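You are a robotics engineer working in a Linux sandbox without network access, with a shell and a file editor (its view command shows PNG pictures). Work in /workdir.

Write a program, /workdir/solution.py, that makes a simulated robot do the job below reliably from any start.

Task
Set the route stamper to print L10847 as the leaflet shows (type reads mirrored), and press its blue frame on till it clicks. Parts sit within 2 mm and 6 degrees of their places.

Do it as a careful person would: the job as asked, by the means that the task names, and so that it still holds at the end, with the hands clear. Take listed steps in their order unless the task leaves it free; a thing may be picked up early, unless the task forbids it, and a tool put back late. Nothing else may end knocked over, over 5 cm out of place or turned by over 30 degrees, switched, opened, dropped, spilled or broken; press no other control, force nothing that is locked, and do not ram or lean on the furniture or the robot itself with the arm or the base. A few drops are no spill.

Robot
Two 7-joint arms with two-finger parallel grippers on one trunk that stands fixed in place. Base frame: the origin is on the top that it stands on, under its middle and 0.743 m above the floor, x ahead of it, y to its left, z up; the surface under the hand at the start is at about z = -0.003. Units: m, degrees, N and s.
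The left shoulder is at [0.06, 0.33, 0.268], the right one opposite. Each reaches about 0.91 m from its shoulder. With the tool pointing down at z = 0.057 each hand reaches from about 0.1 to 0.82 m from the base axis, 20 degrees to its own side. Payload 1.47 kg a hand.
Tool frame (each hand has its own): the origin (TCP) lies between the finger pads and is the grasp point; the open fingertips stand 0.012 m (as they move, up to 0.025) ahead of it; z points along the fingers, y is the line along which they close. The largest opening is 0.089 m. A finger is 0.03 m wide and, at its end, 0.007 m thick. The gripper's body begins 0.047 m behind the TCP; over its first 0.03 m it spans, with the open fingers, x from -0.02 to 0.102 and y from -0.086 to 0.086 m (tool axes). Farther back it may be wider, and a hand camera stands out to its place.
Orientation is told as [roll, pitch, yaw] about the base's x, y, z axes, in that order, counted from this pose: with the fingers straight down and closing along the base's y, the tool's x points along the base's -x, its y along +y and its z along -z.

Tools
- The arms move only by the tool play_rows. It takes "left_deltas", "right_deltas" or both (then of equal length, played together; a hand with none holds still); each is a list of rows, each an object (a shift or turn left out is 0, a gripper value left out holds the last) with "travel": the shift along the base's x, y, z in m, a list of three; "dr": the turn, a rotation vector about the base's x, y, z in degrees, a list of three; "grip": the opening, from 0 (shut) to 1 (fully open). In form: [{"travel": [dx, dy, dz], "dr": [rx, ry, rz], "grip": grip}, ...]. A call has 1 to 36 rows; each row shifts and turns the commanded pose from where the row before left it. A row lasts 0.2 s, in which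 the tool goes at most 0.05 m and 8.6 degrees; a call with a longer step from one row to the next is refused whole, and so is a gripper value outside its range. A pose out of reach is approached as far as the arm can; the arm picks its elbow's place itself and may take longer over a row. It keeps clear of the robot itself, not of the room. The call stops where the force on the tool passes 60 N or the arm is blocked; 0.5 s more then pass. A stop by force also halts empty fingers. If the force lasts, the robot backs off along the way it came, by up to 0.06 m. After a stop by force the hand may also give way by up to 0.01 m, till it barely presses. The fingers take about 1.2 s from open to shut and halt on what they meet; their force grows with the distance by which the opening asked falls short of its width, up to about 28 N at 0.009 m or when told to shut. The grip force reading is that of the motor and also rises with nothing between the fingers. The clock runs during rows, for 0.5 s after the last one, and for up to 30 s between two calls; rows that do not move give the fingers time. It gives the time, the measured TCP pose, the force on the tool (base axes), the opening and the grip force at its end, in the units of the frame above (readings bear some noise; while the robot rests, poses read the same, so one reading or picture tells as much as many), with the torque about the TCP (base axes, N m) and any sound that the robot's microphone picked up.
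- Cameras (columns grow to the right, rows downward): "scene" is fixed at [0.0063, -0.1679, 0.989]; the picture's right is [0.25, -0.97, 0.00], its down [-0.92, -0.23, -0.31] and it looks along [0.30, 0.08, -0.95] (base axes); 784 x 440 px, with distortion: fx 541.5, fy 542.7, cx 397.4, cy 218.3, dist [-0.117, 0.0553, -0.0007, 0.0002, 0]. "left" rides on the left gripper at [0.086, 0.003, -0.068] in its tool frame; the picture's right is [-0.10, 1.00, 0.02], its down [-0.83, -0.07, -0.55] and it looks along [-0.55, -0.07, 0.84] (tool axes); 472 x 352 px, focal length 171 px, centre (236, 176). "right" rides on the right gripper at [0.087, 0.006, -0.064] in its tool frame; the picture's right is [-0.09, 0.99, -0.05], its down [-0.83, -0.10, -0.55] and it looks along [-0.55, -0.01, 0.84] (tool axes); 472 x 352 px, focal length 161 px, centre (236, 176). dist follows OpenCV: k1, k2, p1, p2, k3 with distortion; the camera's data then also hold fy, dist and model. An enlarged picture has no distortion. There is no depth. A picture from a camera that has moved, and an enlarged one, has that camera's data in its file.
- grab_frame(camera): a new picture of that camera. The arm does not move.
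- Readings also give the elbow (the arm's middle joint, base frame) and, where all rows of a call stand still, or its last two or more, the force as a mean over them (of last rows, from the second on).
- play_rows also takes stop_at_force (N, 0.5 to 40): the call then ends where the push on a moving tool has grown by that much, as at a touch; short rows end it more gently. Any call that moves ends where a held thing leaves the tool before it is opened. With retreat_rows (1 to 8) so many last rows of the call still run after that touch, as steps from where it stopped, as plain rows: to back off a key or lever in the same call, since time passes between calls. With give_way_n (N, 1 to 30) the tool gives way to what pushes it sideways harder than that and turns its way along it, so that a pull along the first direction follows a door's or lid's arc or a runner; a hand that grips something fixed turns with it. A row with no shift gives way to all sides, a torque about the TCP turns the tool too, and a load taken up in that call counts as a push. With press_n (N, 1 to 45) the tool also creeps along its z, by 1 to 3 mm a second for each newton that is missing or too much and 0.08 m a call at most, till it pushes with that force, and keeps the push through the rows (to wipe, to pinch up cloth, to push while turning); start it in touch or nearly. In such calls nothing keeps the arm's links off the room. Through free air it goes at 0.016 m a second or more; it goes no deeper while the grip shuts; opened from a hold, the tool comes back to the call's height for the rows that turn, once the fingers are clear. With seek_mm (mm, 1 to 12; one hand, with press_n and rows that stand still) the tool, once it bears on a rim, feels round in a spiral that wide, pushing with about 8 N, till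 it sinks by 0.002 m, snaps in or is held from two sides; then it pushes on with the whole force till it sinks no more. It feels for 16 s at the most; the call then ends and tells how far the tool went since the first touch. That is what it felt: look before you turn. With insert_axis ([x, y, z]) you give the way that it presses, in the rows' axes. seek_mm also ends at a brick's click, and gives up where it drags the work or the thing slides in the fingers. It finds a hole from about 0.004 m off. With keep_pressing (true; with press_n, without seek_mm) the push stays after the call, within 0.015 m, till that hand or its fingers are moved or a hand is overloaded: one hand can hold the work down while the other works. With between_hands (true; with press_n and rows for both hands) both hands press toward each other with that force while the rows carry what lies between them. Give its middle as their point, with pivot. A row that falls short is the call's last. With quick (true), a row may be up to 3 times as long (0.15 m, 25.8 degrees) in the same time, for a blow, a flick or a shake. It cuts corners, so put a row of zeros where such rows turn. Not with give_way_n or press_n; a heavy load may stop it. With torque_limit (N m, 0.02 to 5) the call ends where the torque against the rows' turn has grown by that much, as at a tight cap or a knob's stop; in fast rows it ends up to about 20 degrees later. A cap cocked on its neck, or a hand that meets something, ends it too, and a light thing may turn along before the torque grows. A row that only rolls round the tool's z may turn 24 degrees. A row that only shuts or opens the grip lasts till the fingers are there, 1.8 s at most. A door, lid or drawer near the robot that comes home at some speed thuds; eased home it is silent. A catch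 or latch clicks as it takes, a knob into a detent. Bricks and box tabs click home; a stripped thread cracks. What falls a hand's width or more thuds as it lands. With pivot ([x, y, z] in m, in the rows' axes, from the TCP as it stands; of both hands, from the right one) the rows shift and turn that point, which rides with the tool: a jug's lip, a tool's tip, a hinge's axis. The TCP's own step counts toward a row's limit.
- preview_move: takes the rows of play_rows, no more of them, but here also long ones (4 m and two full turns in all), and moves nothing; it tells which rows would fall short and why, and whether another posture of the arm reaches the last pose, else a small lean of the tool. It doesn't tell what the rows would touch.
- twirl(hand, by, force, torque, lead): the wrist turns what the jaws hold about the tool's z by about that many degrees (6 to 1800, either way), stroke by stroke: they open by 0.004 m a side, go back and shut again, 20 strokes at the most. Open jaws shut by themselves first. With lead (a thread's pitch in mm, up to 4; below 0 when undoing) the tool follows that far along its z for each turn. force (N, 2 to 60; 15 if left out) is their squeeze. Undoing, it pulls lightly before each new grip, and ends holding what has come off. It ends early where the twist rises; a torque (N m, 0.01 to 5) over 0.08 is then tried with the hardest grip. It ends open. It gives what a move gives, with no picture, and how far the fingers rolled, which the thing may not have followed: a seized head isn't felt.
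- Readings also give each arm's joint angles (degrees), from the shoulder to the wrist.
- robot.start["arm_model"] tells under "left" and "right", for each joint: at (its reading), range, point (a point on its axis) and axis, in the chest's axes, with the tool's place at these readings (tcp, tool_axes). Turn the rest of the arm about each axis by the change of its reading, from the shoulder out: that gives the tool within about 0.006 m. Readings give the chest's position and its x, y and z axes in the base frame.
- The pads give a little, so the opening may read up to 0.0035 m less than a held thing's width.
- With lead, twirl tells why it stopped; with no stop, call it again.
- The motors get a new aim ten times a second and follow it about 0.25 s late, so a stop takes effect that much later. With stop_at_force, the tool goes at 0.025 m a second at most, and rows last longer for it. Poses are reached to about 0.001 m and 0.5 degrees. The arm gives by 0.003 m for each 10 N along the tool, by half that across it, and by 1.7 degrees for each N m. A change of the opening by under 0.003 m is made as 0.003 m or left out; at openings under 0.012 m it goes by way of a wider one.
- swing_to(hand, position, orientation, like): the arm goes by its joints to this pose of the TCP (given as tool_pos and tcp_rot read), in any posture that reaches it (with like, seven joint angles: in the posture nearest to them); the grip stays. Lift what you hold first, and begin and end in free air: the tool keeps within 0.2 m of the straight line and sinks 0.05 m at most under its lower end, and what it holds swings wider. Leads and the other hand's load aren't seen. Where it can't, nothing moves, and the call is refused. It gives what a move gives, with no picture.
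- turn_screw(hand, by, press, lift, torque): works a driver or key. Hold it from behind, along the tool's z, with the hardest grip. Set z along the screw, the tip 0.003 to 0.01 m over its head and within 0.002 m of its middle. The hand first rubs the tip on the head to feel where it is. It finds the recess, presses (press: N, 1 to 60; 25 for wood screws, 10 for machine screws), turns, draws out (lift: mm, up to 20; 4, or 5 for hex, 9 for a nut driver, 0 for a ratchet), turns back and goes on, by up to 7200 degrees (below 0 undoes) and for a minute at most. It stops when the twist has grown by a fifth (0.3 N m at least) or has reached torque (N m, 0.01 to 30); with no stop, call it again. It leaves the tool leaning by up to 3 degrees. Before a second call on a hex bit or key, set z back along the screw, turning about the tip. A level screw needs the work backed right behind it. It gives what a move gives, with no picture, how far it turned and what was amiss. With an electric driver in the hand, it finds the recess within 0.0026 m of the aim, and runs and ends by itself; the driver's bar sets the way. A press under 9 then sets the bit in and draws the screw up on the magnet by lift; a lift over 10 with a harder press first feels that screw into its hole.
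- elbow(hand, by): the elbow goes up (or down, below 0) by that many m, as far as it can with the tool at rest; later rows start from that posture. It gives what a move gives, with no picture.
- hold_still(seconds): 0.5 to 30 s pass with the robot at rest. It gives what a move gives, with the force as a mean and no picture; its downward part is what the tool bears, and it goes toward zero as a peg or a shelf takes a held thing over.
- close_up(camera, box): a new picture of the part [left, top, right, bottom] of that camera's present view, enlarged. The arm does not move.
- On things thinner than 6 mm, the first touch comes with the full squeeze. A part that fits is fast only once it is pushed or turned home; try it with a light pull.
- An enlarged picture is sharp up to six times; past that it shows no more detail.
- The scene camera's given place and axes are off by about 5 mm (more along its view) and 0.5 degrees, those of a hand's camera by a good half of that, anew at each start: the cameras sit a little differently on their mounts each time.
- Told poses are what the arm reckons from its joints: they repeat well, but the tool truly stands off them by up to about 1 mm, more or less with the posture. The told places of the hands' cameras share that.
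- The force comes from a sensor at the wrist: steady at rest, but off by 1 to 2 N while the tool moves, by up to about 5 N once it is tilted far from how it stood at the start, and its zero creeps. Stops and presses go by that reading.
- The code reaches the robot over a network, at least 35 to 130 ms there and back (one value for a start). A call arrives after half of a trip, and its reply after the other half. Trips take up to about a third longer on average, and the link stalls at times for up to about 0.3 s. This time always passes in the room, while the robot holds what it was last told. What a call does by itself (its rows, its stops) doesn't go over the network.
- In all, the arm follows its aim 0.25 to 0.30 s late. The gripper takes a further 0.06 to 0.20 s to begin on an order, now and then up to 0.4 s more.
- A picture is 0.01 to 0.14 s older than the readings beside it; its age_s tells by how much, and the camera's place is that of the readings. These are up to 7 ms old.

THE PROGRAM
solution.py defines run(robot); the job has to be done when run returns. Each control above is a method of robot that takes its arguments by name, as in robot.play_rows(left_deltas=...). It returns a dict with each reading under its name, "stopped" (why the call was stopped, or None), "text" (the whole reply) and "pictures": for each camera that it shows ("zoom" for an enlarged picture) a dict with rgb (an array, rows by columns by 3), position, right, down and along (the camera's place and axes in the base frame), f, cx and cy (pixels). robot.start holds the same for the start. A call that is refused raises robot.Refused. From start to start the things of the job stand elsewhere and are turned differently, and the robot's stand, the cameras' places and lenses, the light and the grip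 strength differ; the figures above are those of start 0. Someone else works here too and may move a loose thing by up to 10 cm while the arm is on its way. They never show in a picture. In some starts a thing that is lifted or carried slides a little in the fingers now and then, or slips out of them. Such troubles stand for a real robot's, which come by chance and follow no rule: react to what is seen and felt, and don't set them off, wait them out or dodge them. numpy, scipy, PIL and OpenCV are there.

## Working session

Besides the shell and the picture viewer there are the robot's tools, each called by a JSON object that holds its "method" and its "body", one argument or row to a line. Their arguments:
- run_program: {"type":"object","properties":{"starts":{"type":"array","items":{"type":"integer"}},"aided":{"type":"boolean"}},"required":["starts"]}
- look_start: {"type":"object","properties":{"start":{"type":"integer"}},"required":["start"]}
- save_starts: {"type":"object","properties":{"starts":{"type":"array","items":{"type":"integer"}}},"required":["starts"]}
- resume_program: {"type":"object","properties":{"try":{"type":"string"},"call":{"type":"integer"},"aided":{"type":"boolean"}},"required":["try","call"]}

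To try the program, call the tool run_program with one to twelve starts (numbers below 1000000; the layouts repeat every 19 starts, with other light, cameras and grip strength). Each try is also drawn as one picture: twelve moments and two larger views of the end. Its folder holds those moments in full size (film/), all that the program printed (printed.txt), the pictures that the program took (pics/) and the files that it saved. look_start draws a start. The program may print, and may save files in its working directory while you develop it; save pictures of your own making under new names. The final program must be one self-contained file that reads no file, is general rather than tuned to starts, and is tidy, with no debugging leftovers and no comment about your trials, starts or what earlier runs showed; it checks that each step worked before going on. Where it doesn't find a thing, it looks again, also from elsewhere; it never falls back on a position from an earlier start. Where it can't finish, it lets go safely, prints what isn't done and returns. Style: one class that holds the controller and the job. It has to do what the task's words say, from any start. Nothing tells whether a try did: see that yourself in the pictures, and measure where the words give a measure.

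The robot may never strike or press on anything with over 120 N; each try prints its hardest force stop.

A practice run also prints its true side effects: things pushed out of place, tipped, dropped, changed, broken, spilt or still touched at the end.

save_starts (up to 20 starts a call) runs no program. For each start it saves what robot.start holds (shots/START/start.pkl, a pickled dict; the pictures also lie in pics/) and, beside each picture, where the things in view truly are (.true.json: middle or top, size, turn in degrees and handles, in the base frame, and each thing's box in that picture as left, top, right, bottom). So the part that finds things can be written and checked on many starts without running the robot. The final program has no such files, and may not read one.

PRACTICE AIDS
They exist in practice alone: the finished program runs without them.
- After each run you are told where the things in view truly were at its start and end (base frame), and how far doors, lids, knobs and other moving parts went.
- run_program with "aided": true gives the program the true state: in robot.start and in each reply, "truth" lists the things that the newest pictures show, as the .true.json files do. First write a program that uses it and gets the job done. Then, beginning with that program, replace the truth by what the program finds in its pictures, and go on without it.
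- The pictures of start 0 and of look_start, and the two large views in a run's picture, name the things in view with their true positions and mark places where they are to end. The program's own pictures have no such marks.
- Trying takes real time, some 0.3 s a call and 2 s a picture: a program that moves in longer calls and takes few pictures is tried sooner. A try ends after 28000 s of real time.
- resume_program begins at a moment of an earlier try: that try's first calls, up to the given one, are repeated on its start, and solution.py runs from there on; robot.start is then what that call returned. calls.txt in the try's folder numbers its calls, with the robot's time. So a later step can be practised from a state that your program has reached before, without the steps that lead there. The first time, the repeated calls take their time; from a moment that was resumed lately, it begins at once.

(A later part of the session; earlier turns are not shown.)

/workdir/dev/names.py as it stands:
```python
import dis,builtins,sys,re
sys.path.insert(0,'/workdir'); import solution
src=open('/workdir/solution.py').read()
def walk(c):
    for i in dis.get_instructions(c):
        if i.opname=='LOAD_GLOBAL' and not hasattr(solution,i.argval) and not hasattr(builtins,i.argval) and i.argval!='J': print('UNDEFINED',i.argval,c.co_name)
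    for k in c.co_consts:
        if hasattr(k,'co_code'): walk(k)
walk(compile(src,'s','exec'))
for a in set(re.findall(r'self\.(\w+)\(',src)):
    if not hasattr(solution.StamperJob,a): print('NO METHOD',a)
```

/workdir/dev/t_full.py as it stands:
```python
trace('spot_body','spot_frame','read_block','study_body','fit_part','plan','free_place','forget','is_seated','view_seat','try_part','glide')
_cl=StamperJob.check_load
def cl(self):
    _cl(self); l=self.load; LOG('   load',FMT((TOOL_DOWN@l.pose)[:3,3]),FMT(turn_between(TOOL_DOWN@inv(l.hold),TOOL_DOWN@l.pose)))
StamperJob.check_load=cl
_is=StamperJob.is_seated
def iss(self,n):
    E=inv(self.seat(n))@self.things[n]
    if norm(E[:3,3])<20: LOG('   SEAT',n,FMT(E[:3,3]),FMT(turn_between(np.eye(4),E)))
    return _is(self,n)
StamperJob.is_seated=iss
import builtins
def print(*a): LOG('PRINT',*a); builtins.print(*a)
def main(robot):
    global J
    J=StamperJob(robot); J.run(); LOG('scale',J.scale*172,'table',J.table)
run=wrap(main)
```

{"method": "run_program", "body": {
  "starts": [570003,570009,570010,570016],
  "aided": true
}}

```text
start 570003: the program ran to its end; ended at 976 s after 1169 calls; force stops 0; side effects: none; picture: runs/040_start570003/film.png
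truly, at the start (base frame, m): route stamper body middle [0.325, -0.055, 0.019], turned -95.0 degrees; figure four type block middle [0.215, 0.224, 0.02], turned 148.0 degrees; figure zero type block middle [0.226, 0.084, 0.02], turned 16.0 degrees; figure seven type block middle [0.299, 0.241, 0.02], turned 83.0 degrees; figure one type block middle [0.317, 0.174, 0.02], turned 90.0 degrees; letter l type block middle [0.4, 0.251, 0.02], turned 52.0 degrees; figure eight type block middle [0.414, 0.117, 0.02], turned -64.0 degrees; blue locking frame middle [0.324, -0.272, 0.018], turned -88.0 degrees; route stamper leaflet middle [0.566, 0.02, 0.129], turned -81.0 degrees; figure three type block middle [0.384, 0.187, 0.02], turned -81.0 degrees; figure six type block middle [0.317, 0.123, 0.02], turned -84.0 degrees; letter h type block middle [0.233, 0.164, 0.02], turned -81.0 degrees; type board middle [0.308, 0.176, 0.001], turned -81.0 degrees; frame rest middle [0.324, -0.272, 0.005], turned -88.0 degrees
truly, at the end (base frame, m): route stamper body middle [0.327, -0.056, 0.019], turned -95.0 degrees; figure four type block middle [0.33, -0.023, 0.035], turned -95.0 degrees; figure zero type block middle [0.326, -0.067, 0.035], turned 85.0 degrees; figure seven type block middle [0.332, -0.001, 0.035], turned -95.0 degrees; figure one type block middle [0.324, -0.089, 0.035], turned 85.0 degrees; letter l type block middle [0.322, -0.111, 0.035], turned -95.0 degrees; figure eight type block middle [0.328, -0.045, 0.035], turned -95.0 degrees; blue locking frame middle [0.327, -0.056, 0.039], turned -95.0 degrees; figure six type block middle [0.317, 0.123, 0.02], turned -84.0 degrees; route stamper leaflet middle [0.566, 0.02, 0.129], turned -81.0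 degrees; frame rest middle [0.324, -0.272, 0.005], turned -88.0 degrees; letter h type block middle [0.233, 0.164, 0.02], turned -81.0 degrees; type board middle [0.308, 0.176, 0.001], turned -81.0 degrees; figure three type block middle [0.384, 0.187, 0.02], turned -81.0 degrees
Setback with block L: TEST DROP.
Setback with block 1: TEST DROP.
Setback with block 1: there is no way to take it.
Setback with block 1: it is not where it was seen.
Setback with block 0: TEST DROP.
Setback with block 8: TEST DROP.
Setback with block 4: TEST DROP.
Setback with block 4: the fingers met something.
Setback with block 4: the fingers met something.
Setback with block 4: the fingers met something.
Setback with block 7: TEST DROP.
Setback with block 7: it is not where it was seen.
Setback with the frame: TEST DROP.
The stamper is set to print L10847 and its frame has clicked on.

start 570009: the program ran to its end; ended at 299 s after 476 calls; force stops 0; side effects: none; picture: runs/040_start570009/film.png
truly, at the start (base frame, m): route stamper body middle [0.289, -0.097, 0.021], turned -89.0 degrees; figure four type block middle [0.253, 0.16, 0.022], turned -47.0 degrees; figure zero type block middle [0.32, 0.039, 0.022], turned -93.0 degrees; figure seven type block middle [0.176, 0.208, 0.014], turned -90.0 degrees; figure one type block middle [0.334, 0.178, 0.022], turned -75.0 degrees; letter l type block middle [0.389, 0.074, 0.022], turned -8.0 degrees; figure eight type block middle [0.206, 0.019, 0.022], turned 112.0 degrees; blue locking frame middle [0.366, -0.32, 0.019], turned -62.0 degrees; route stamper leaflet middle [0.558, -0.014, 0.132], turned -78.0 degrees; figure three type block middle [0.367, 0.131, 0.022], turned -79.0 degrees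; frame rest middle [0.354, -0.325, 0.007], turned -96.0 degrees; figure six type block middle [0.305, 0.063, 0.022], turned -82.0 degrees; type board middle [0.295, 0.116, 0.003], turned -79.0 degrees; letter h type block middle [0.223, 0.102, 0.022], turned -79.0 degrees; small orange t-shirt middle [0.702, -0.405, 0.029], its own corners (two of the hem, then the upper outer ends) [[0.656, -0.401, 0.001], [0.675, -0.407, 0.001], [0.761, -0.36, 0.0], [0.618, -0.409, 0.0]], the middle of its top edge [0.717, -0.335, 0.004], 22% lying open
truly, at the end (base frame, m): route stamper body middle [0.289, -0.096, 0.022], turned -89.0 degrees; figure four type block middle [0.253, 0.16, 0.022], turned -47.0 degrees; figure zero type block middle [0.32, 0.039, 0.022], turned -93.0 degrees; figure seven type block middle [0.176, 0.208, 0.014], turned -90.0 degrees; letter l type block middle [0.29, -0.152, 0.038], turned -89.0 degrees; figure eight type block middle [0.206, 0.019, 0.022], turned 112.0 degrees; blue locking frame middle [0.366, -0.32, 0.019], turned -62.0 degrees; figure three type block middle [0.367, 0.131, 0.022], turned -79.0 degrees; type board middle [0.295, 0.116, 0.003], turned -79.0 degrees; figure six type block middle [0.305, 0.063, 0.022], turned -82.0 degrees; letter h type block middle [0.223, 0.102, 0.022], turned -79.0 degrees; route stamper leaflet middle [0.558, -0.014, 0.132], turned -78.0 degrees
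Setback with block L: TEST DROP.
Setback with block 1: TEST DROP.
Stopped: block 1 is not to be found. Not set: block 1, block 0, block 8, block 4, block 7, the frame.

start 570010: the program ran to its end; ended at 709 s after 843 calls; force stops 0; side effects: none; picture: runs/040_start570010/film.png
truly, at the start (base frame, m): route stamper body middle [0.305, -0.079, 0.019], turned 93.0 degrees; figure four type block middle [0.337, 0.13, 0.019], turned 65.0 degrees; figure zero type block middle [0.378, 0.22, 0.019], turned 22.0 degrees; figure seven type block middle [0.243, 0.048, 0.011], turned 27.0 degrees; figure one type block middle [0.293, 0.1, 0.019], turned -71.0 degrees; letter l type block middle [0.336, 0.211, 0.019], turned 27.0 degrees; figure eight type block middle [0.424, 0.037, 0.011], turned 89.0 degrees; blue locking frame middle [0.357, -0.36, 0.018], turned -83.0 degrees; route stamper leaflet middle [0.615, -0.027, 0.129], turned -76.0 degrees; figure three type block middle [0.415, 0.154, 0.019], turned -83.0 degrees; figure six type block middle [0.356, 0.091, 0.019], turned -86.0 degrees; type board middle [0.349, 0.146, 0.0], turned -83.0 degrees; letter h type block middle [0.282, 0.137, 0.019], turned -83.0 degrees; frame rest middle [0.357, -0.36, 0.004], turned -83.0 degrees
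truly, at the end (base frame, m): route stamper body middle [0.306, -0.077, 0.019], turned 94.0 degrees; figure four type block middle [0.303, -0.044, 0.035], turned -86.0 degrees; figure zero type block middle [0.306, -0.088, 0.035], turned 94.0 degrees; figure seven type block middle [0.302, -0.021, 0.035], turned -86.0 degrees; figure one type block middle [0.308, -0.11, 0.035], turned -86.0 degrees; letter l type block middle [0.31, -0.133, 0.035], turned -86.0 degrees; figure eight type block middle [0.305, -0.066, 0.035], turned -86.0 degrees; blue locking frame middle [0.306, -0.077, 0.039], turned 94.0 degrees; figure six type block middle [0.356, 0.091, 0.019], turned -86.0 degrees; letter h type block middle [0.282, 0.137, 0.019], turned -83.0 degrees; type board middle [0.349, 0.146, 0.0], turned -83.0 degrees; figure three type block middle [0.415, 0.154, 0.019], turned -83.0 degrees; route stamper leaflet middle [0.615, -0.027, 0.129], turned -76.0 degrees; frame rest middle [0.357, -0.36, 0.004], turned -83.0 degrees
Setback with block L: TEST DROP.
Setback with block 1: TEST DROP.
Setback with block 0: TEST DROP.
Setback with block 8: TEST DROP.
Setback with block 4: TEST DROP.
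Setback with block 7: TEST DROP.
Setback with the frame: TEST DROP.
The stamper is set to print L10847 and its frame has clicked on.

start 570016: the program ran to its end; ended at 800 s after 997 calls; force stops 0; side effects: none; picture: runs/040_start570016/film.png
truly, at the start (base frame, m): route stamper body middle [0.258, -0.041, 0.02], turned -77.0 degrees; figure four type block middle [0.261, 0.297, 0.021], turned 70.0 degrees; figure zero type block middle [0.199, 0.288, 0.021], turned -80.0 degrees; figure seven type block middle [0.254, 0.23, 0.021], turned 5.0 degrees; figure one type block middle [0.153, 0.212, 0.021], turned -163.0 degrees; letter l type block middle [0.34, 0.197, 0.021], turned 96.0 degrees; figure eight type block middle [0.366, 0.127, 0.012], turned -63.0 degrees; blue locking frame middle [0.342, -0.267, 0.014], turned -6.0 degrees; route stamper leaflet middle [0.55, 0.036, 0.129], turned -75.0 degrees; figure six type block middle [0.275, 0.154, 0.021], turned -76.0 degrees; frame rest middle [0.347, -0.248, 0.005], turned -76.0 degrees; figure three type block middle [0.33, 0.233, 0.021], turned -73.0 degrees; type board middle [0.257, 0.211, 0.0], turned -73.0 degrees; letter h type block middle [0.185, 0.189, 0.021], turned -73.0 degrees
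truly, at the end (base frame, m): route stamper body middle [0.259, -0.039, 0.02], turned -77.0 degrees; figure four type block middle [0.251, -0.005, 0.037], turned -77.0 degrees; figure zero type block middle [0.262, -0.051, 0.037], turned 103.0 degrees; figure seven type block middle [0.245, 0.019, 0.037], turned -77.0 degrees; figure one type block middle [0.267, -0.074, 0.037], turned -76.0 degrees; letter l type block middle [0.272, -0.097, 0.037], turned -77.0 degrees; figure eight type block middle [0.256, -0.028, 0.037], turned -77.0 degrees; blue locking frame middle [0.312, -0.017, 0.001], turned 103.0 degrees; route stamper leaflet middle [0.55, 0.036, 0.129], turned -75.0 degrees; figure six type block middle [0.275, 0.154, 0.021], turned -76.0 degrees; frame rest middle [0.347, -0.248, 0.005], turned -76.0 degrees; figure three type block middle [0.33, 0.233, 0.021], turned -73.0 degrees; letter h type block middle [0.185, 0.189, 0.021], turned -73.0 degrees; type board middle [0.257, 0.211, 0.0], turned -73.0 degrees
Setback with block L: TEST DROP.
Setback with block L: the fingers met something.
Setback with block L: the fingers met something.
Setback with block L: the fingers met something.
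Setback with block L: the fingers met something.
Setback with block L: the fingers met something.
Setback with block 1: it is not where it was seen.
Setback with block 1: TEST DROP.
Setback with block 0: TEST DROP.
Setback with block 8: it slipped out of the fingers.
Setback with block 4: TEST DROP.
Setback with block 7: TEST DROP.
Setback with the frame: TEST DROP.
Setback with the frame: there is no way to take it.
Setback with the frame: there is no way to take it.
Setback with the frame: there is no way to take it.
Setback with the frame: there is no way to take it.
Setback with the frame: there is no way to take it.
Setback with the frame: there is no way to take it.
Setback with the frame: there is no way to take it.
Setback with the frame: there is no way to take it.
Setback with the frame: there is no way to take it.
Setback with the frame: there is no way to take it.
Setback with the frame: there is no way to take it.
Setback with the frame: there is no way to take it.
Setback with the frame: there is no way to take it.
Setback with the frame: there is no way to take it.
Stopped: the frame could not be set. Not set: the frame.
```

```bash
cd /workdir && ls && cat build.sh && wc -l src/*.py && ls runs | tail -20
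```

```text
build.sh
dev
pics
runs
shots
solution.py
src
start0
v
#!/bin/sh
# debug build; "./build.sh final" gives the clean one
cd /workdir
if [ "$1" = final ]; then cat src/*.py > solution.py; else cat src/*.py dev/dbg.py dev/t_full.py > solution.py; fi
python3 dev/names.py
  290 src/a_shapes.py
  297 src/b_vision.py
   93 src/c_arm.py
  644 src/d_job.py
  404 src/e_job.py
 1728 total
036_start190012
036_start190017
036_start190018
037_start190007
037_start190025
038_start190007
039_start380001
039_start380002
039_start380003
039_start380004
039_start380008
039_start380013
039_start380014
039_start380015
039_start380016
039_start380017
040_start570003
040_start570009
040_start570010
040_start570016
```

```bash
cd /workdir && cat src/d_job.py
```

```text
# ---------------------------------------------------------------- the controller and the job

OPEN = 89.0          # the largest opening
CARRY_HEIGHT = 68.0  # over the table: a load at this height passes over all parts
SWING_HEIGHTS = (125.0, 195.0, 285.0, 355.0)
SQUEEZE = 10.0       # how far the opening asked falls short of a part's width
SIDE_ROOM = 175.0    # how far to the left of all parts the hand may stick out, short of the wall
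NEARBY = (25.0, 7.0)  # a way and a turn that need no planning
VIEW_YAWS = (110, -110, 20, 150, -60, 65)
SEARCH_AREAS = ((300, 140), (300, -90), (300, -300), (190, 190), (440, 230), (440, -20))
SEARCH_SIDES = ((110, 10), (-110, 35), (-150, 15), (0, 35), (160, 35))  # yaw and slant
SHIFTING_HOLDS = ((0, 0), (0, 7), (0, -7), (0, 13), (0, -13), (25, 9), (42, 4), (42, 11), (42, 16),
                  (55, 6), (55, 13), (55, 18))  # the tool's lean, and how far off the middle it holds a block
RIGHTING_HOLDS = ((55, 28), (45, 28), (28, 55), (20, 55), (12, 55))  # its leans in taking and in setting down
MOST_FORCE = 47.0    # N
STILL = {"travel": [0, 0, 0]}
LEVEL = (5, 5, 3, 0.01, 0.01, 3)  # spread of a part that stands level
LOOSE = (6, 6, 6, 8, 8, 8)        # spread of a part that may lean
FINE = (2, 1.2, 0.7, 0.5, 0.5)    # reaches of an edge fit
COARSE, WIDE = (4, 3) + FINE[:-1], (10, 8, 6, 4, 3) + FINE[:-1]


def other(hand):
    return HANDS[hand == "left"]


def row_for(step):
    return {"travel": (step[:3] / 1000).tolist(), "dr": step[3:].tolist()}


def title(name):
    return f"block {name}" if name in GLYPHS else f"the {name}"


class StamperJob:
    """A step that fails raises RuntimeError and is tried anew; LookupError ends the job."""

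    def __init__(self, robot):
        self.robot = robot
        self.state = dict(robot.start)
        self.arms = {hand: make_arm(self.state["arm_model"][hand], self.state["chest position"])
                     for hand in HANDS}
        self.aims = {hand: self.tool(hand) for hand in HANDS}  # rows count from the commanded pose
        self.parking = {"left": tool_pose((330, 250, 560), 90), "right": tool_pose((390, -480, 535), -125)}
        self.cameras = {}
        for hand in HANDS:
            picture = robot.grab_frame(camera=hand)["pictures"][hand]
            mount = inv(self.tool(hand)) @ self.camera_pose(picture)
            self.cameras[hand] = Record(told=mount, mount=mount, gain=self.gain(picture),
                                        picture=picture, matched=0.0, looks=0)
        self.table, self.measured = -3.0, False
        self.set_scale(1.0)
        self.face_wall(95, 25)
        self.leaflet = None
        self.leaflet_shape = make_shape([box(-215, 215, 0, 100, 0, 300)])
        self.things = {}        # name -> pose, of all known parts that are not in a hand
        self.last_seen = {}     # name -> place, of parts that went missing
        self.unread = []        # places of red patches that could not be read
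        self.bare = np.zeros(MAP_GRID.shape[:2], bool)
        self.load = None        # the plan by which a part is held, with its pose in tool axes
        self.along = np.array([0.0, -1.0, 0.0])  # toward the body's end that takes the first block
        self.trying = ()        # the key of the plan in hand
        self.failed = []        # the keys of plans that met a setback
        self.done = set()
        self.proofed = self.clicked = False

    def set_scale(self, scale):
        self.scale = scale
        self.shapes = part_shapes(scale)
        self.gallery = glyph_gallery(self.shapes)

    # ------------------------------------------------------------ moving

    def call(self, control, **arguments):
        reply = getattr(self.robot, control)(**arguments)
        self.state.update(reply)
        if self.done >= set(CODE) and any(sound in str(reply.get("heard")) for sound in ("snap", "click")):
            self.clicked = True
        return reply

    def tool(self, hand):
        axes = Rotation.from_euler("xyz", self.state[hand + "_tcp_rot"], degrees=True).as_matrix()
        return pose(axes, 1000 * np.array(self.state[hand + "_tool_pos"])) @ TOOL_DOWN

    def joints(self, hand):
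        return np.radians(self.state[hand + "_joint angles"])

    def opening(self, hand):
        return 1000 * self.state[hand + "_gripper_width"]

    def play(self, hand, rows, **options):
        """Plays rows on one hand and notices the loss of its load."""
        reply = self.call("play_rows", **{hand + "_deltas": rows}, **options)
        if reply["stopped"]:
            self.check_grip()
        return reply

    def check_grip(self):
        load = self.load
        if load:
            self.call("hold_still", seconds=0.8)
            if self.opening(load.hand) < load.width - 5:
                self.load, self.last_seen[load.name] = None, self.tool(load.hand)[:3, 3]
                raise RuntimeError("it slipped out of the fingers")

    def move(self, hand, *path, stride=25.0, touch=None, rest=2):
        """Goes straight through the poses. Tells whether it got there unstopped."""
        rows, here, goal = [], self.aims[hand], path[-1]
        for there in path:
            way = step_between(here, there)
            for left in range(int(max(norm(way[:3]) / stride, norm(way[3:]) / 8)) + 1, 0, -1):
                step = np.round(step_between(here, there) / left, 1)  # as fine as the robot takes rows
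                rows.append(row_for(step))
                here = nudged(here, step)
        rows += [STILL] * rest
        options = {"stop_at_force": touch} if touch else {}
        arrived = False
        try:
            arrived = (not any(self.play(hand, rows[i:i + 36], **options)["stopped"]
                               for i in range(0, len(rows), 36)) and self.is_at(hand, goal))
        finally:
            off = step_between(goal, self.tool(hand))
            self.aims[hand] = nudged(goal, off * (ramp(norm(off[:3]), 0.4, 2.5) if arrived else 1))
        return arrived

    def is_at(self, hand, goal, distance=4.0, angle=2.5):
        off = step_between(self.tool(hand), goal)
        return norm(off[:3]) < distance and norm(off[3:]) < angle

    def grip(self, hand, opening):
        self.play(hand, [{"grip": float(np.clip(opening / OPEN, 0, 1))}] + [STILL] * 3)

    @staticmethod
    def backed_off(tool, distance):
        """The tool raised in the plane of its pads."""
        return shift(*distance * unit(UP - tool[2, 1] * tool[:3, 1])) @ tool

    def clearance(self, tool, opening, ignore=(), robot=True):
        """The hand's least distance from the parts, the table, the robot, the wall and the leaflet."""
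        hand = hand_shape(round(opening))
        wire = apply(tool, hand.wire)
        tips = hand.wire[:, 2] > tip_reach(opening) - 30
        gaps = [wire[tips, 2].min() - self.table + 5, wire[~tips, 2].min() - self.table - 10]
        for shape, T in self.screens(*ignore):
            if distance_to(hand, tool, apply(T, [shape.middle])) < shape.radius + 15:
                gaps += [distance_to(shape, T, wire), distance_to(hand, tool, apply(T, shape.wire))]
        wire = self.hull(tool, opening)
        wall = SIDE_ROOM + max(200, tool[1, 3] - 40, *(T[1, 3] for T in self.things.values()))
        gaps += [norm(wire[:, :2], axis=1).min() - 55, wall - wire[:, 1].max()]
        for base in (arm.points[0, :2] for arm in self.arms.values()):
            gaps.append(norm(self.cargo(tool)[:, :2] - base, axis=1).min() - 68)
            gaps += [norm(wire[:, :2] - base, axis=1).min() - 48] if robot else []
        if self.leaflet is not None:
            sheet = self.leaflet @ turn(x=-LEAFLET_LEAN)
            gaps += [distance_to(self.leaflet_shape, sheet, wire) / 2 - 2,
                     distance_to(hand, tool, apply(sheet, self.leaflet_shape.wire)) / 2 - 2]
        return min(gaps)

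    def attains(self, hand, tool, opening, heights=(0,)):
        """Whether the arm keeps clear of the robot at these heights over that pose, the other arm parked."""
        self.park(other(hand))
        for height in heights:
            row = row_for(step_between(self.aims[hand], shift(z=height) @ tool))
            verdict = self.robot.preview_move(**{hand + "_deltas": [{**row, "grip": min(1.0, opening / OPEN)}]})
            if "fall short" in verdict["text"] and "another posture" not in verdict["text"]:
                return False
        return True

    def is_free(self, hand, way, joints, gap):
        """Whether the hand and the links keep that gap to the room all the way, or what gap they have at first."""
        hand_gaps = [self.clearance(tool, self.opening(hand), robot=False) for tool in way]
        return all(min(gaps) > min(gap, gaps[0] - slack)
                   for gaps, slack in ((hand_gaps, 1), (link_gaps(self.arms[hand], joints), 5)))

    def cargo(self, tool):
        """Points all round the load, if there is one, with room for it to dip about the fingers."""
        points = apply(tool @ self.load.pose, self.shapes[self.load.name].wire) if self.load else tool[None, :3, 3]
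        return points - np.outer(0.15 * (norm(points - tool[:3, 3], axis=1) - 30).clip(0), UP)

    def hull(self, tool, opening):
        """Points all round the hand and its load."""
        return np.r_[apply(tool, hand_shape(round(opening)).wire), self.cargo(tool)]

    def raised(self, hand, tool, height=CARRY_HEIGHT):
        """The tool backed off, then raised, till all of the hand and its load is that high over the table."""
        low = self.hull(tool, self.opening(hand))[:, 2].min() - self.table
        return shift(z=max(0.0, height - max(low, CARRY_HEIGHT))) @ self.backed_off(tool, max(0.0, CARRY_HEIGHT - low))

    def lift(self, hand, height=CARRY_HEIGHT):
        goal = self.raised(hand, self.aims[hand], height)
        if not any(self.is_at(hand, goal) or self.move(hand, goal, stride=15, rest=0) for _ in range(3)):
            raise RuntimeError("the hand does not come free")

    def turn_joints(self, hand, goal, joints):
        angles = Rotation.from_matrix((goal @ TOOL_DOWN)[:3, :3]).as_euler("xyz", degrees=True)
        reply = self.call("swing_to", hand=hand, position=(goal[:3, 3] / 1000).tolist(),
                          orientation=angles.tolist(), like=np.degrees(joints).tolist())
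        self.aims[hand] = goal if self.is_at(hand, goal) else self.tool(hand)
        return reply

    def swing_to(self, hand, height, end, joints):
        """Rises to that height and goes by the joints to the end pose, if that way is free."""
        arm, start = self.arms[hand], self.raised(hand, self.aims[hand], height)
        first = inverse(arm, start, [self.joints(hand)])[0][0]
        way = np.linspace(first, joints, 16)
        if not self.is_free(hand, forward(arm, way)[0], way, 8):
            return False
        if not self.is_at(hand, start):
            self.move(hand, start, rest=0)
        try:
            if self.turn_joints(hand, end, joints)["stopped"]:
                self.check_grip()
                arm.stops.append(forward(arm, self.joints(hand)[None])[1])
                self.turn_joints(hand, start, first)
        except self.robot.Refused:
            return False
        self.check_grip()
        return self.is_at(hand, end)

    def swing(self, hand, goal, then=None):
        """Goes to the goal through free air, in a posture that also reaches the pose `then`."""
        for height in SWING_HEIGHTS:
            end = self.raised(hand, goal, height)
            options = postures(self.arms[hand], goal if then is None else then, end)
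            options.sort(key=lambda option: option[0] + 0.1 * norm(option[1] - self.joints(hand)))
            for _, joints in options[:3]:
                if self.swing_to(hand, height, end, joints):
                    return self.is_at(hand, goal) or self.move(hand, goal)
        return False

    def glide(self, hand, goal):
        """Goes straight to the goal, turning the way round that the wrist allows."""
        arm, here = self.arms[hand], self.aims[hand]
        flat = [levelled(T @ TOOL_DOWN) for T in (here, goal)]
        leans = [turn_between(np.eye(4), inv(F) @ T @ TOOL_DOWN) for F, T in zip(flat, (here, goal))]
        sweep = wrapped(heading(goal[:3, 3] - arm.points[0]) - heading(here[:3, 3] - arm.points[0]))
        centring = sweep + arm.sense * np.degrees(self.joints(hand)[6])
        yaw = centring + wrapped(turn_between(*flat)[2] - centring)
        travel = goal[:3, 3] - here[:3, 3]
        count = int(max(norm(travel) / 24, np.hypot(yaw, norm(leans[1] - leans[0])) / 7.5)) + 1
        for pace in (1, 4):  # at the higher pace the tool is upright for most of the way
            path = [shift(*u * travel) @ flat[0] @ turn(z=u * yaw)
                    @ turn(*max(0, 1 - pace * u) * leans[0] + max(0, 1 - pace * (1 - u)) * leans[1]) @ TOOL_DOWN
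                    for u in np.linspace(0, 1, count + 1)]
            joints, room = follow(arm, path[1::2], self.joints(hand))
            if room > -0.05 and self.is_free(hand, path, joints, 1):
                return self.move(hand, *path[1:])
        return False

    def go(self, hand, goal, then=None):
        """Brings the hand to a pose in free air, with the other hand out of the way."""
        self.park(other(hand))
        if self.is_at(hand, goal, *NEARBY) and self.move(hand, goal):
            return True
        self.lift(hand)
        if not postures(self.arms[hand], goal if then is None else then):
            return False
        sagging = elbow_lean(self.arms[hand], self.joints(hand)) > 25  # it would sink on a long straight way
        loaded = self.load and self.load.hand == hand
        if loaded and (not sagging or self.is_at(hand, goal, 160, 30)) and self.glide(hand, goal):
            return True
        return self.swing(hand, goal, then) or self.swing_round(hand, goal, then) or self.glide(hand, goal)

    def swing_round(self, hand, goal, then=None):
        """Swings by way of a pose in which the wrist is at the middle of its range."""
        shoulder = self.arms[hand].points[0]
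        place = np.r_[330, shoulder[1] / 2, 350]
        between = tool_pose(place, heading(shoulder - place))
        return (self.swing(hand, between) or self.glide(hand, between)) and self.swing(hand, goal, then)

    def park(self, hand):
        goal = self.parking[hand]
        if not (self.is_at(hand, goal, *NEARBY) or self.swing(hand, goal) or self.swing_round(hand, goal)):
            raise RuntimeError(f"the {hand} arm can't get out of the way")

    # ------------------------------------------------------------ looking

    @staticmethod
    def camera_pose(picture):
        axes = Rotation.from_matrix(np.c_[picture["right"], picture["down"], picture["along"]])
        return pose(axes.as_matrix(), 1000 * np.array(picture["position"]))

    @staticmethod
    def gain(picture):
        """Factors that make the table, which fills most of a whole picture, a grey of 100."""
        rgb = cv2.blur(np.float32(picture["rgb"]), (5, 5)).reshape(-1, 3) + 1
< truncated lines 287-373 >
...htings.append((view, finger, lambda x, v=view, T=T: v.pose @ inv(nudged(camera.told, x)) @ T, ()))
        x, matched, _ = fit(sightings, (4, 4, 4, 0.1, 0.1, 0.1), (9, 7, 5, 3, 2, 1, 0.5, 0.3, 0.3))
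        if matched > max(0.55, camera.matched):
            camera.mount, camera.matched = nudged(camera.told, x), matched

    def study_body(self, hand):
        """Views the body from both ends of a side step, for the parts' scale and the table's height."""
        body, shape = self.things["body"], self.shapes["body"]
        for yaw in VIEW_YAWS:
            tools = [self.aimed(hand, body[:3, 3], yaw, 22, 190) @ shift(y=aside) for aside in (-70, 70)]
            views = []
            for tool in tools if all(self.clearance(tool, OPEN) > 10 for tool in tools) else ():
                if self.visit(hand, tool):
                    self.call("hold_still", seconds=0.5)
                    views.append(self.look_at_part(hand, "body", body, 14))
            if len(views) == 2:
                break
        else:
            return False

        def place(x, grown=1.0):
            return nudged(body, np.r_[x[:3], 0, 0, x[3]]) @ pose(np.eye(3) * grown)

        x, coloured, matched = fit([(view, shape, lambda x: place(x, 1 + x[4] / 100), ()) for view in views],
                                   (9, 9, 9, 4, 5), (9, 7, 6, 4, 3, 2, 1.5, 1.5))
        if coloured < 0.5 or matched < 0.62:
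            return False
        self.set_scale(self.scale * (1 + x[4] / 100))
        self.place_body(place(x))
        self.table, self.measured = place(x)[2, 3] - self.scale * BODY_HEIGHT, True
        return True

    # ------------------------------------------------------------ finding

    def on_table(self, point):
        """Whether a place lies before the robot and not behind the leaflet's foot."""
        if self.leaflet is not None:
            x, y, _ = apply(inv(self.leaflet), point)
            if abs(x) < 260 and y > 12:
                return False
        return -50 < point[0] < 650 and abs(point[1]) < 600

    def rests(self, name, T):
        """Whether a part at that pose could lie on the table or on another part."""
        return -12 < apply(T, self.shapes[name].wire)[:, 2].min() - self.table < 70 and self.on_table(T[:3, 3])

    def forget(self, name):
        self.last_seen[name] = self.things.pop(name)[:3, 3]

    def spot_leaflet(self, views):
        _, x, y, yaw = match_leaflet(views, self.table, range(250, 650, 10), range(-400, 400, 10),
                                     range(-150, -29, 4), 12)
        near = np.arange(-24, 25, 2)
        score, x, y, yaw = match_leaflet(views, self.table, x + near, y + near, yaw + near[::2] / 4, 5)
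        if score > 0.5:
            self.leaflet = shift(x, y, self.table) @ turn(z=yaw)
            for arm in self.arms.values():
                arm.obstacles = [(self.leaflet_shape, self.leaflet @ turn(x=-LEAFLET_LEAN))]
            self.face_wall(yaw + 180, 12)

    def face_wall(self, bearing, doubt):
        """Notes which way the wall beside the left arm lies. The leaflet stands about square to it."""
        self.arms["left"].wallward = [turn(z=bearing + off)[:3, 0] for off in (-doubt, 0, doubt)]

    def spot_body(self, hand, view):
        shape, height = self.shapes["body"], self.scale * BODY_HEIGHT
        filled = [self.scale * rectangle(*POCKET) + self.offset(name)[:2, 3] for name in self.done]
        for guess in match_outline(view, darkness, self.table + 0.8 * height, shape.parts[0].rings + filled):
            if self.on_table(guess[:3, 3]):
                guess = guess @ shift(z=0.2 * height)
                near = self.look_at_part(hand, "body", guess, 28)
                sight = near.pose[:3, 3] - guess[:3, 3]
                starts = [shift(*nearer * sight) @ guess @ shift(x, y) for x, y, nearer in
                          product((-16, 0, 16), (-26, -13, 0, 13, 26), (0,) if self.measured else (0, 0.09))]
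                spread = (15, 15, 2 if self.measured else 25, 0.01, 0.01, 5)
                found = best_fit(fit_pose([near], shape, start, spread, WIDE[:-2],
                                          [(self.shapes[name], start @ self.offset(name)) for name in self.done])
                                 for start in starts)
                if found.score > 0.62 or found.good:
                    return found.pose if self.measured else self.size_up(near, found.pose)
        return None

    def size_up(self, view, body):
        """One view can't tell size from distance: takes the scale at which the body stands on the table."""
        eye = view.pose[:3, 3]
        grown = (eye[2] - self.table) / (eye[2] - body[2, 3] + self.scale * BODY_HEIGHT)
        self.set_scale(self.scale * grown)
        return pose(body[:3, :3], eye + grown * (body[:3, 3] - eye))

    def spot_frame(self, hand, view):
        shape = self.shapes["frame"]
        for height in (18, 50):
            for guess in match_outline(view, blueness, self.table + height, shape.parts[0].rings[:2]):
                if self.on_table(guess[:3, 3]):
                    guess = guess @ shift(*-shape.middle)
                    near = self.look_at_part(hand, "frame", guess, 20)
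                    found = self.fit_resting([near], "frame", guess, (15, 15, 25, 8, 8, 6), WIDE)
                    if found.good and self.rests("frame", found.pose):
                        return found.pose
        return None

    def read_block(self, view, blob, *hints):
        """The block whose glyph the blob is, as a fit with a name, or None. Hints are (name, pose)."""
        readings = []
        for name, guess in [*guess_blocks(view, blob, self.gallery, self.table), *hints]:
            shape = self.shapes[name]
            found = fit_pose([view], shape, guess, (12, 12, 12, 7, 7, 7), (2, 1.5) + FINE[1:])
            found.name, found.overlap = name, overlap(view, shape, found.pose, blob)
            found.score = found.overlap + 2 * found.matched + 0.1 * (tilt(found.pose) < 5)
            if found.good and found.overlap > 0.68 and self.rests(name, found.pose):
                readings.append(found)
        return best_fit(readings)

    def read_leaning(self, view, blob):
        """Like read_block, trying all the ways that the block might lean."""
        top = shift(z=self.scale * TYPE_TOP)
        hints = [(name, levelled(T @ top) @ turn(*lean) @ inv(top))
                 for name, T in guess_blocks(view, blob, self.gallery, self.table)[:1]
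                 for lean in ellipse(0, 0, 17, 17, 10)]
        return self.read_block(view, blob, *hints)

    def read_lying(self, view, blob):
        """Like read_block, for a block on its side: by its outline and by which blocks are missing."""
        missing = [name for name in GLYPHS if name not in self.things]
        fits = []
        for name, yaw, (roll, height) in product(missing[:1], range(0, 360, 20), ((0, THICKNESS), (90, FOOT))):
            place = point_at_height(view, blob.centre, self.table + 3 + self.scale * height / 2)
            guess = shift(*place) @ turn(z=yaw) @ turn(y=90) @ turn(z=roll) @ shift(z=1 - self.scale * TYPE_TOP)
            fits.append(fit_pose([view], self.shapes[name], guess, LOOSE, (6,) + COARSE))
        outline = best_fit(fits)
        hints = [(name, outline.pose @ way) for name in missing for way in (np.eye(4), HALF_TURN)]
        found = self.read_block(view, blob, *hints)
        return found if found and (set(missing) <= set(CODE) or shows_face(view, found.pose) > 0.3) else None

    def glyph_point(self, T):
        return apply(T, self.scale * TYPE_TOP * UP)

    def new_patches(self, view, *sure):
        """Forgets the blocks that the view shows to be gone. Gives the red patches of unknown ones."""
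        blobs = red_blobs(view)
        known = []
        for name in [name for name in self.things if name in GLYPHS]:
            T = self.things[name]
            point = self.glyph_point(T)
            density, pixel = pixels_per_mm(view, point), pixels_of(view, point)
            own = [blob for blob in blobs if norm(blob.centre - pixel) < 9 * density]
            known += map(id, own)
            plain = (shows_face(view, T) > 0.5 and density > 0.7
                     and in_sight(view, point[None], self.screens(name), 12 * density).all())
            if plain and not own and name not in (*sure, *self.done):
                self.forget(name)
        patches = []
        for blob in blobs:
            blob.point = point_at_height(view, blob.centre, self.table + 30)
            area = blob.area / pixels_per_mm(view, blob.point) ** 2
            steep = rays_of(view, blob.centre)[0, 2] < -0.4
            if id(blob) not in known and steep and 12 < area < 500 and self.on_table(blob.point):
                patches.append(blob)
        return patches

    def spot_blocks(self, hand, views, *sure):
        """Brings the blocks up to date with the views, reading new ones in enlarged pictures."""
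        places = [blob.point for view in views for blob in self.new_patches(view, *sure)]
        while places:
            place = places.pop(0)
            near = self.look_at(hand, place, 30)
            for blob in self.new_patches(near, *sure):
                if not (blob.whole and (norm(blob.point - place) < 15 or in_picture(
                        near, blob.centre, 25 * pixels_per_mm(near, blob.point)))):
                    continue
                places = [rest for rest in places if norm(rest - blob.point) > 10]
                found = self.read_block(near, blob) or self.read_leaning(near, blob) or self.read_lying(near, blob)
                if found and (found.name not in self.things or found.score > 2.25):
                    self.things[found.name] = found.pose
                else:
                    self.unread.append(blob.point)

    def scan(self, hand, name):
        """Looks for a part from where the hand is, and notes where the table is bare."""
        view = self.look(hand)
        rgb, seen = top_view(view, self.table)
        self.bare[seen] = ((np.abs(shade(rgb, BLUE)) < 0.17) & (rgb.mean(-1) > 45))[seen]
        if self.leaflet is None:
            self.spot_leaflet([view])
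        if name in GLYPHS:
            quarters = [np.r_[x, y, x + 0.54, y + 0.54] for x, y in product((0, 0.46), repeat=2)]
            self.spot_blocks(hand, [self.look(hand, box * np.tile(view.size, 2)) for box in quarters])
        elif name == "frame" and (T := self.spot_frame(hand, view)) is not None:
            self.things["frame"] = T
        elif name == "body" and (T := self.spot_body(hand, view)) is not None:
            self.place_body(T)

    def lookouts(self, hands, name):
        """(hand, tool pose) to search from: outward from the likeliest place, and round unread patches near it."""
        likeliest = np.array(self.last_seen.get(name, (300, {"body": -90, "frame": -300}.get(name, 140)))[:2])
        areas = [likeliest, *(area for area in SEARCH_AREAS if norm(area - likeliest) > 50)]
        stations = sorted(product(SEARCH_SIDES, areas),
                          key=lambda station: SEARCH_SIDES.index(station[0]) + norm(station[1] - likeliest) / 70)
        circled = []
        for hand, (side, area) in product(hands, stations):
            yield hand, self.aimed(hand, np.r_[area, self.table + 20], *side, 330)
            while name in GLYPHS and self.unread:
                patch = self.unread.pop(0)
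                if norm(patch[:2] - likeliest) > 380:
                    continue
                for nearer, yaw in product(hands, (110, -110, 0, 55, -55, 160)):
                    known = [self.glyph_point(T) for thing, T in self.things.items() if thing in GLYPHS]
                    if all(norm((patch - place)[:2]) > 25 for place in known + circled):
                        yield nearer, self.aimed(nearer, patch, yaw, 45, 190)
                circled.append(patch)

    def find(self, hand, name):
        """Searches till the part's pose is known: with this hand, then with the other, but not with a loaded one."""
        hands = [other(self.load.hand)] if self.load else [hand, other(hand)]
        for searcher, tool in self.lookouts(hands, name):
            if name in self.things:
                return
            if self.visit(searcher, tool):
                self.scan(searcher, name)
        if name not in self.things:
            raise LookupError(f"{title(name)} is not to be found")

    def offset(self, name):
        """A part's seat in the body's axes. Seen from above, the type reads from right to left."""
        if name == "frame":
            return np.eye(4)
        return shift(*self.scale * np.array([PITCH * (2.5 - CODE.index(name)), 0, -FOOT_TOP]))

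    def seat(self, name):
        return self.things["body"] @ self.offset(name)

    def place_body(self, T):
        """Notes the body's pose, the same way round as before. The parts that are set ride with it."""
        self.things["body"] = T if T[:3, 0] @ self.along >= 0 else T @ HALF_TURN
        self.along = self.things["body"][:3, 0]
        self.things.update({name: self.seat(name) for name in self.done})

    def track_body(self, views):
        """Refines the body's pose, or forgets the body if it isn't there."""
        last = 1 + ramp(norm(views[0].pose - views[-1].pose), 0, 100)  # views from two places agree less well
        found = self.fit_part(views, "body", self.things["body"], LEVEL, (6, 4, 3, 2, last, last, last))
        if found.coloured < 0.5 or found.matched < 0.45:
            self.forget("body")
            return False
        self.place_body(found.pose)
        return True

    def read_again(self, hand, name):
        """Makes sure from near of what a block shows and of how it lies."""
        T = self.things[name]
        view = self.look_at_part(hand, name, T, 12)
        for blob in red_blobs(view):
            if blob.whole and overlap(view, self.shapes[name], T, blob) > 0.1:
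                found = self.read_block(view, blob, (name, T))
                if found and shows_face(view, found.pose) > 0.5:
                    self.forget(name)
                    self.things[found.name] = found.pose
                break
        if name not in self.things:
            raise RuntimeError("another block stands in its place")

    def track(self, hand, name, either_way=False):
        """Refines a part's pose in a near picture, or forgets the part if it isn't there."""
        views = [self.look_at_part(hand, name, self.things[name], 9)]
        found = self.fit_resting(views, name, self.things[name])
        if either_way:
            turned = self.fit_resting(views, name, found.pose @ HALF_TURN, reaches=FINE)
            found = turned if turned.coloured > found.coloured else found
        if not found.good:
            self.forget(name)
            raise RuntimeError("it is not where it was seen")
        self.things[name] = found.pose
```

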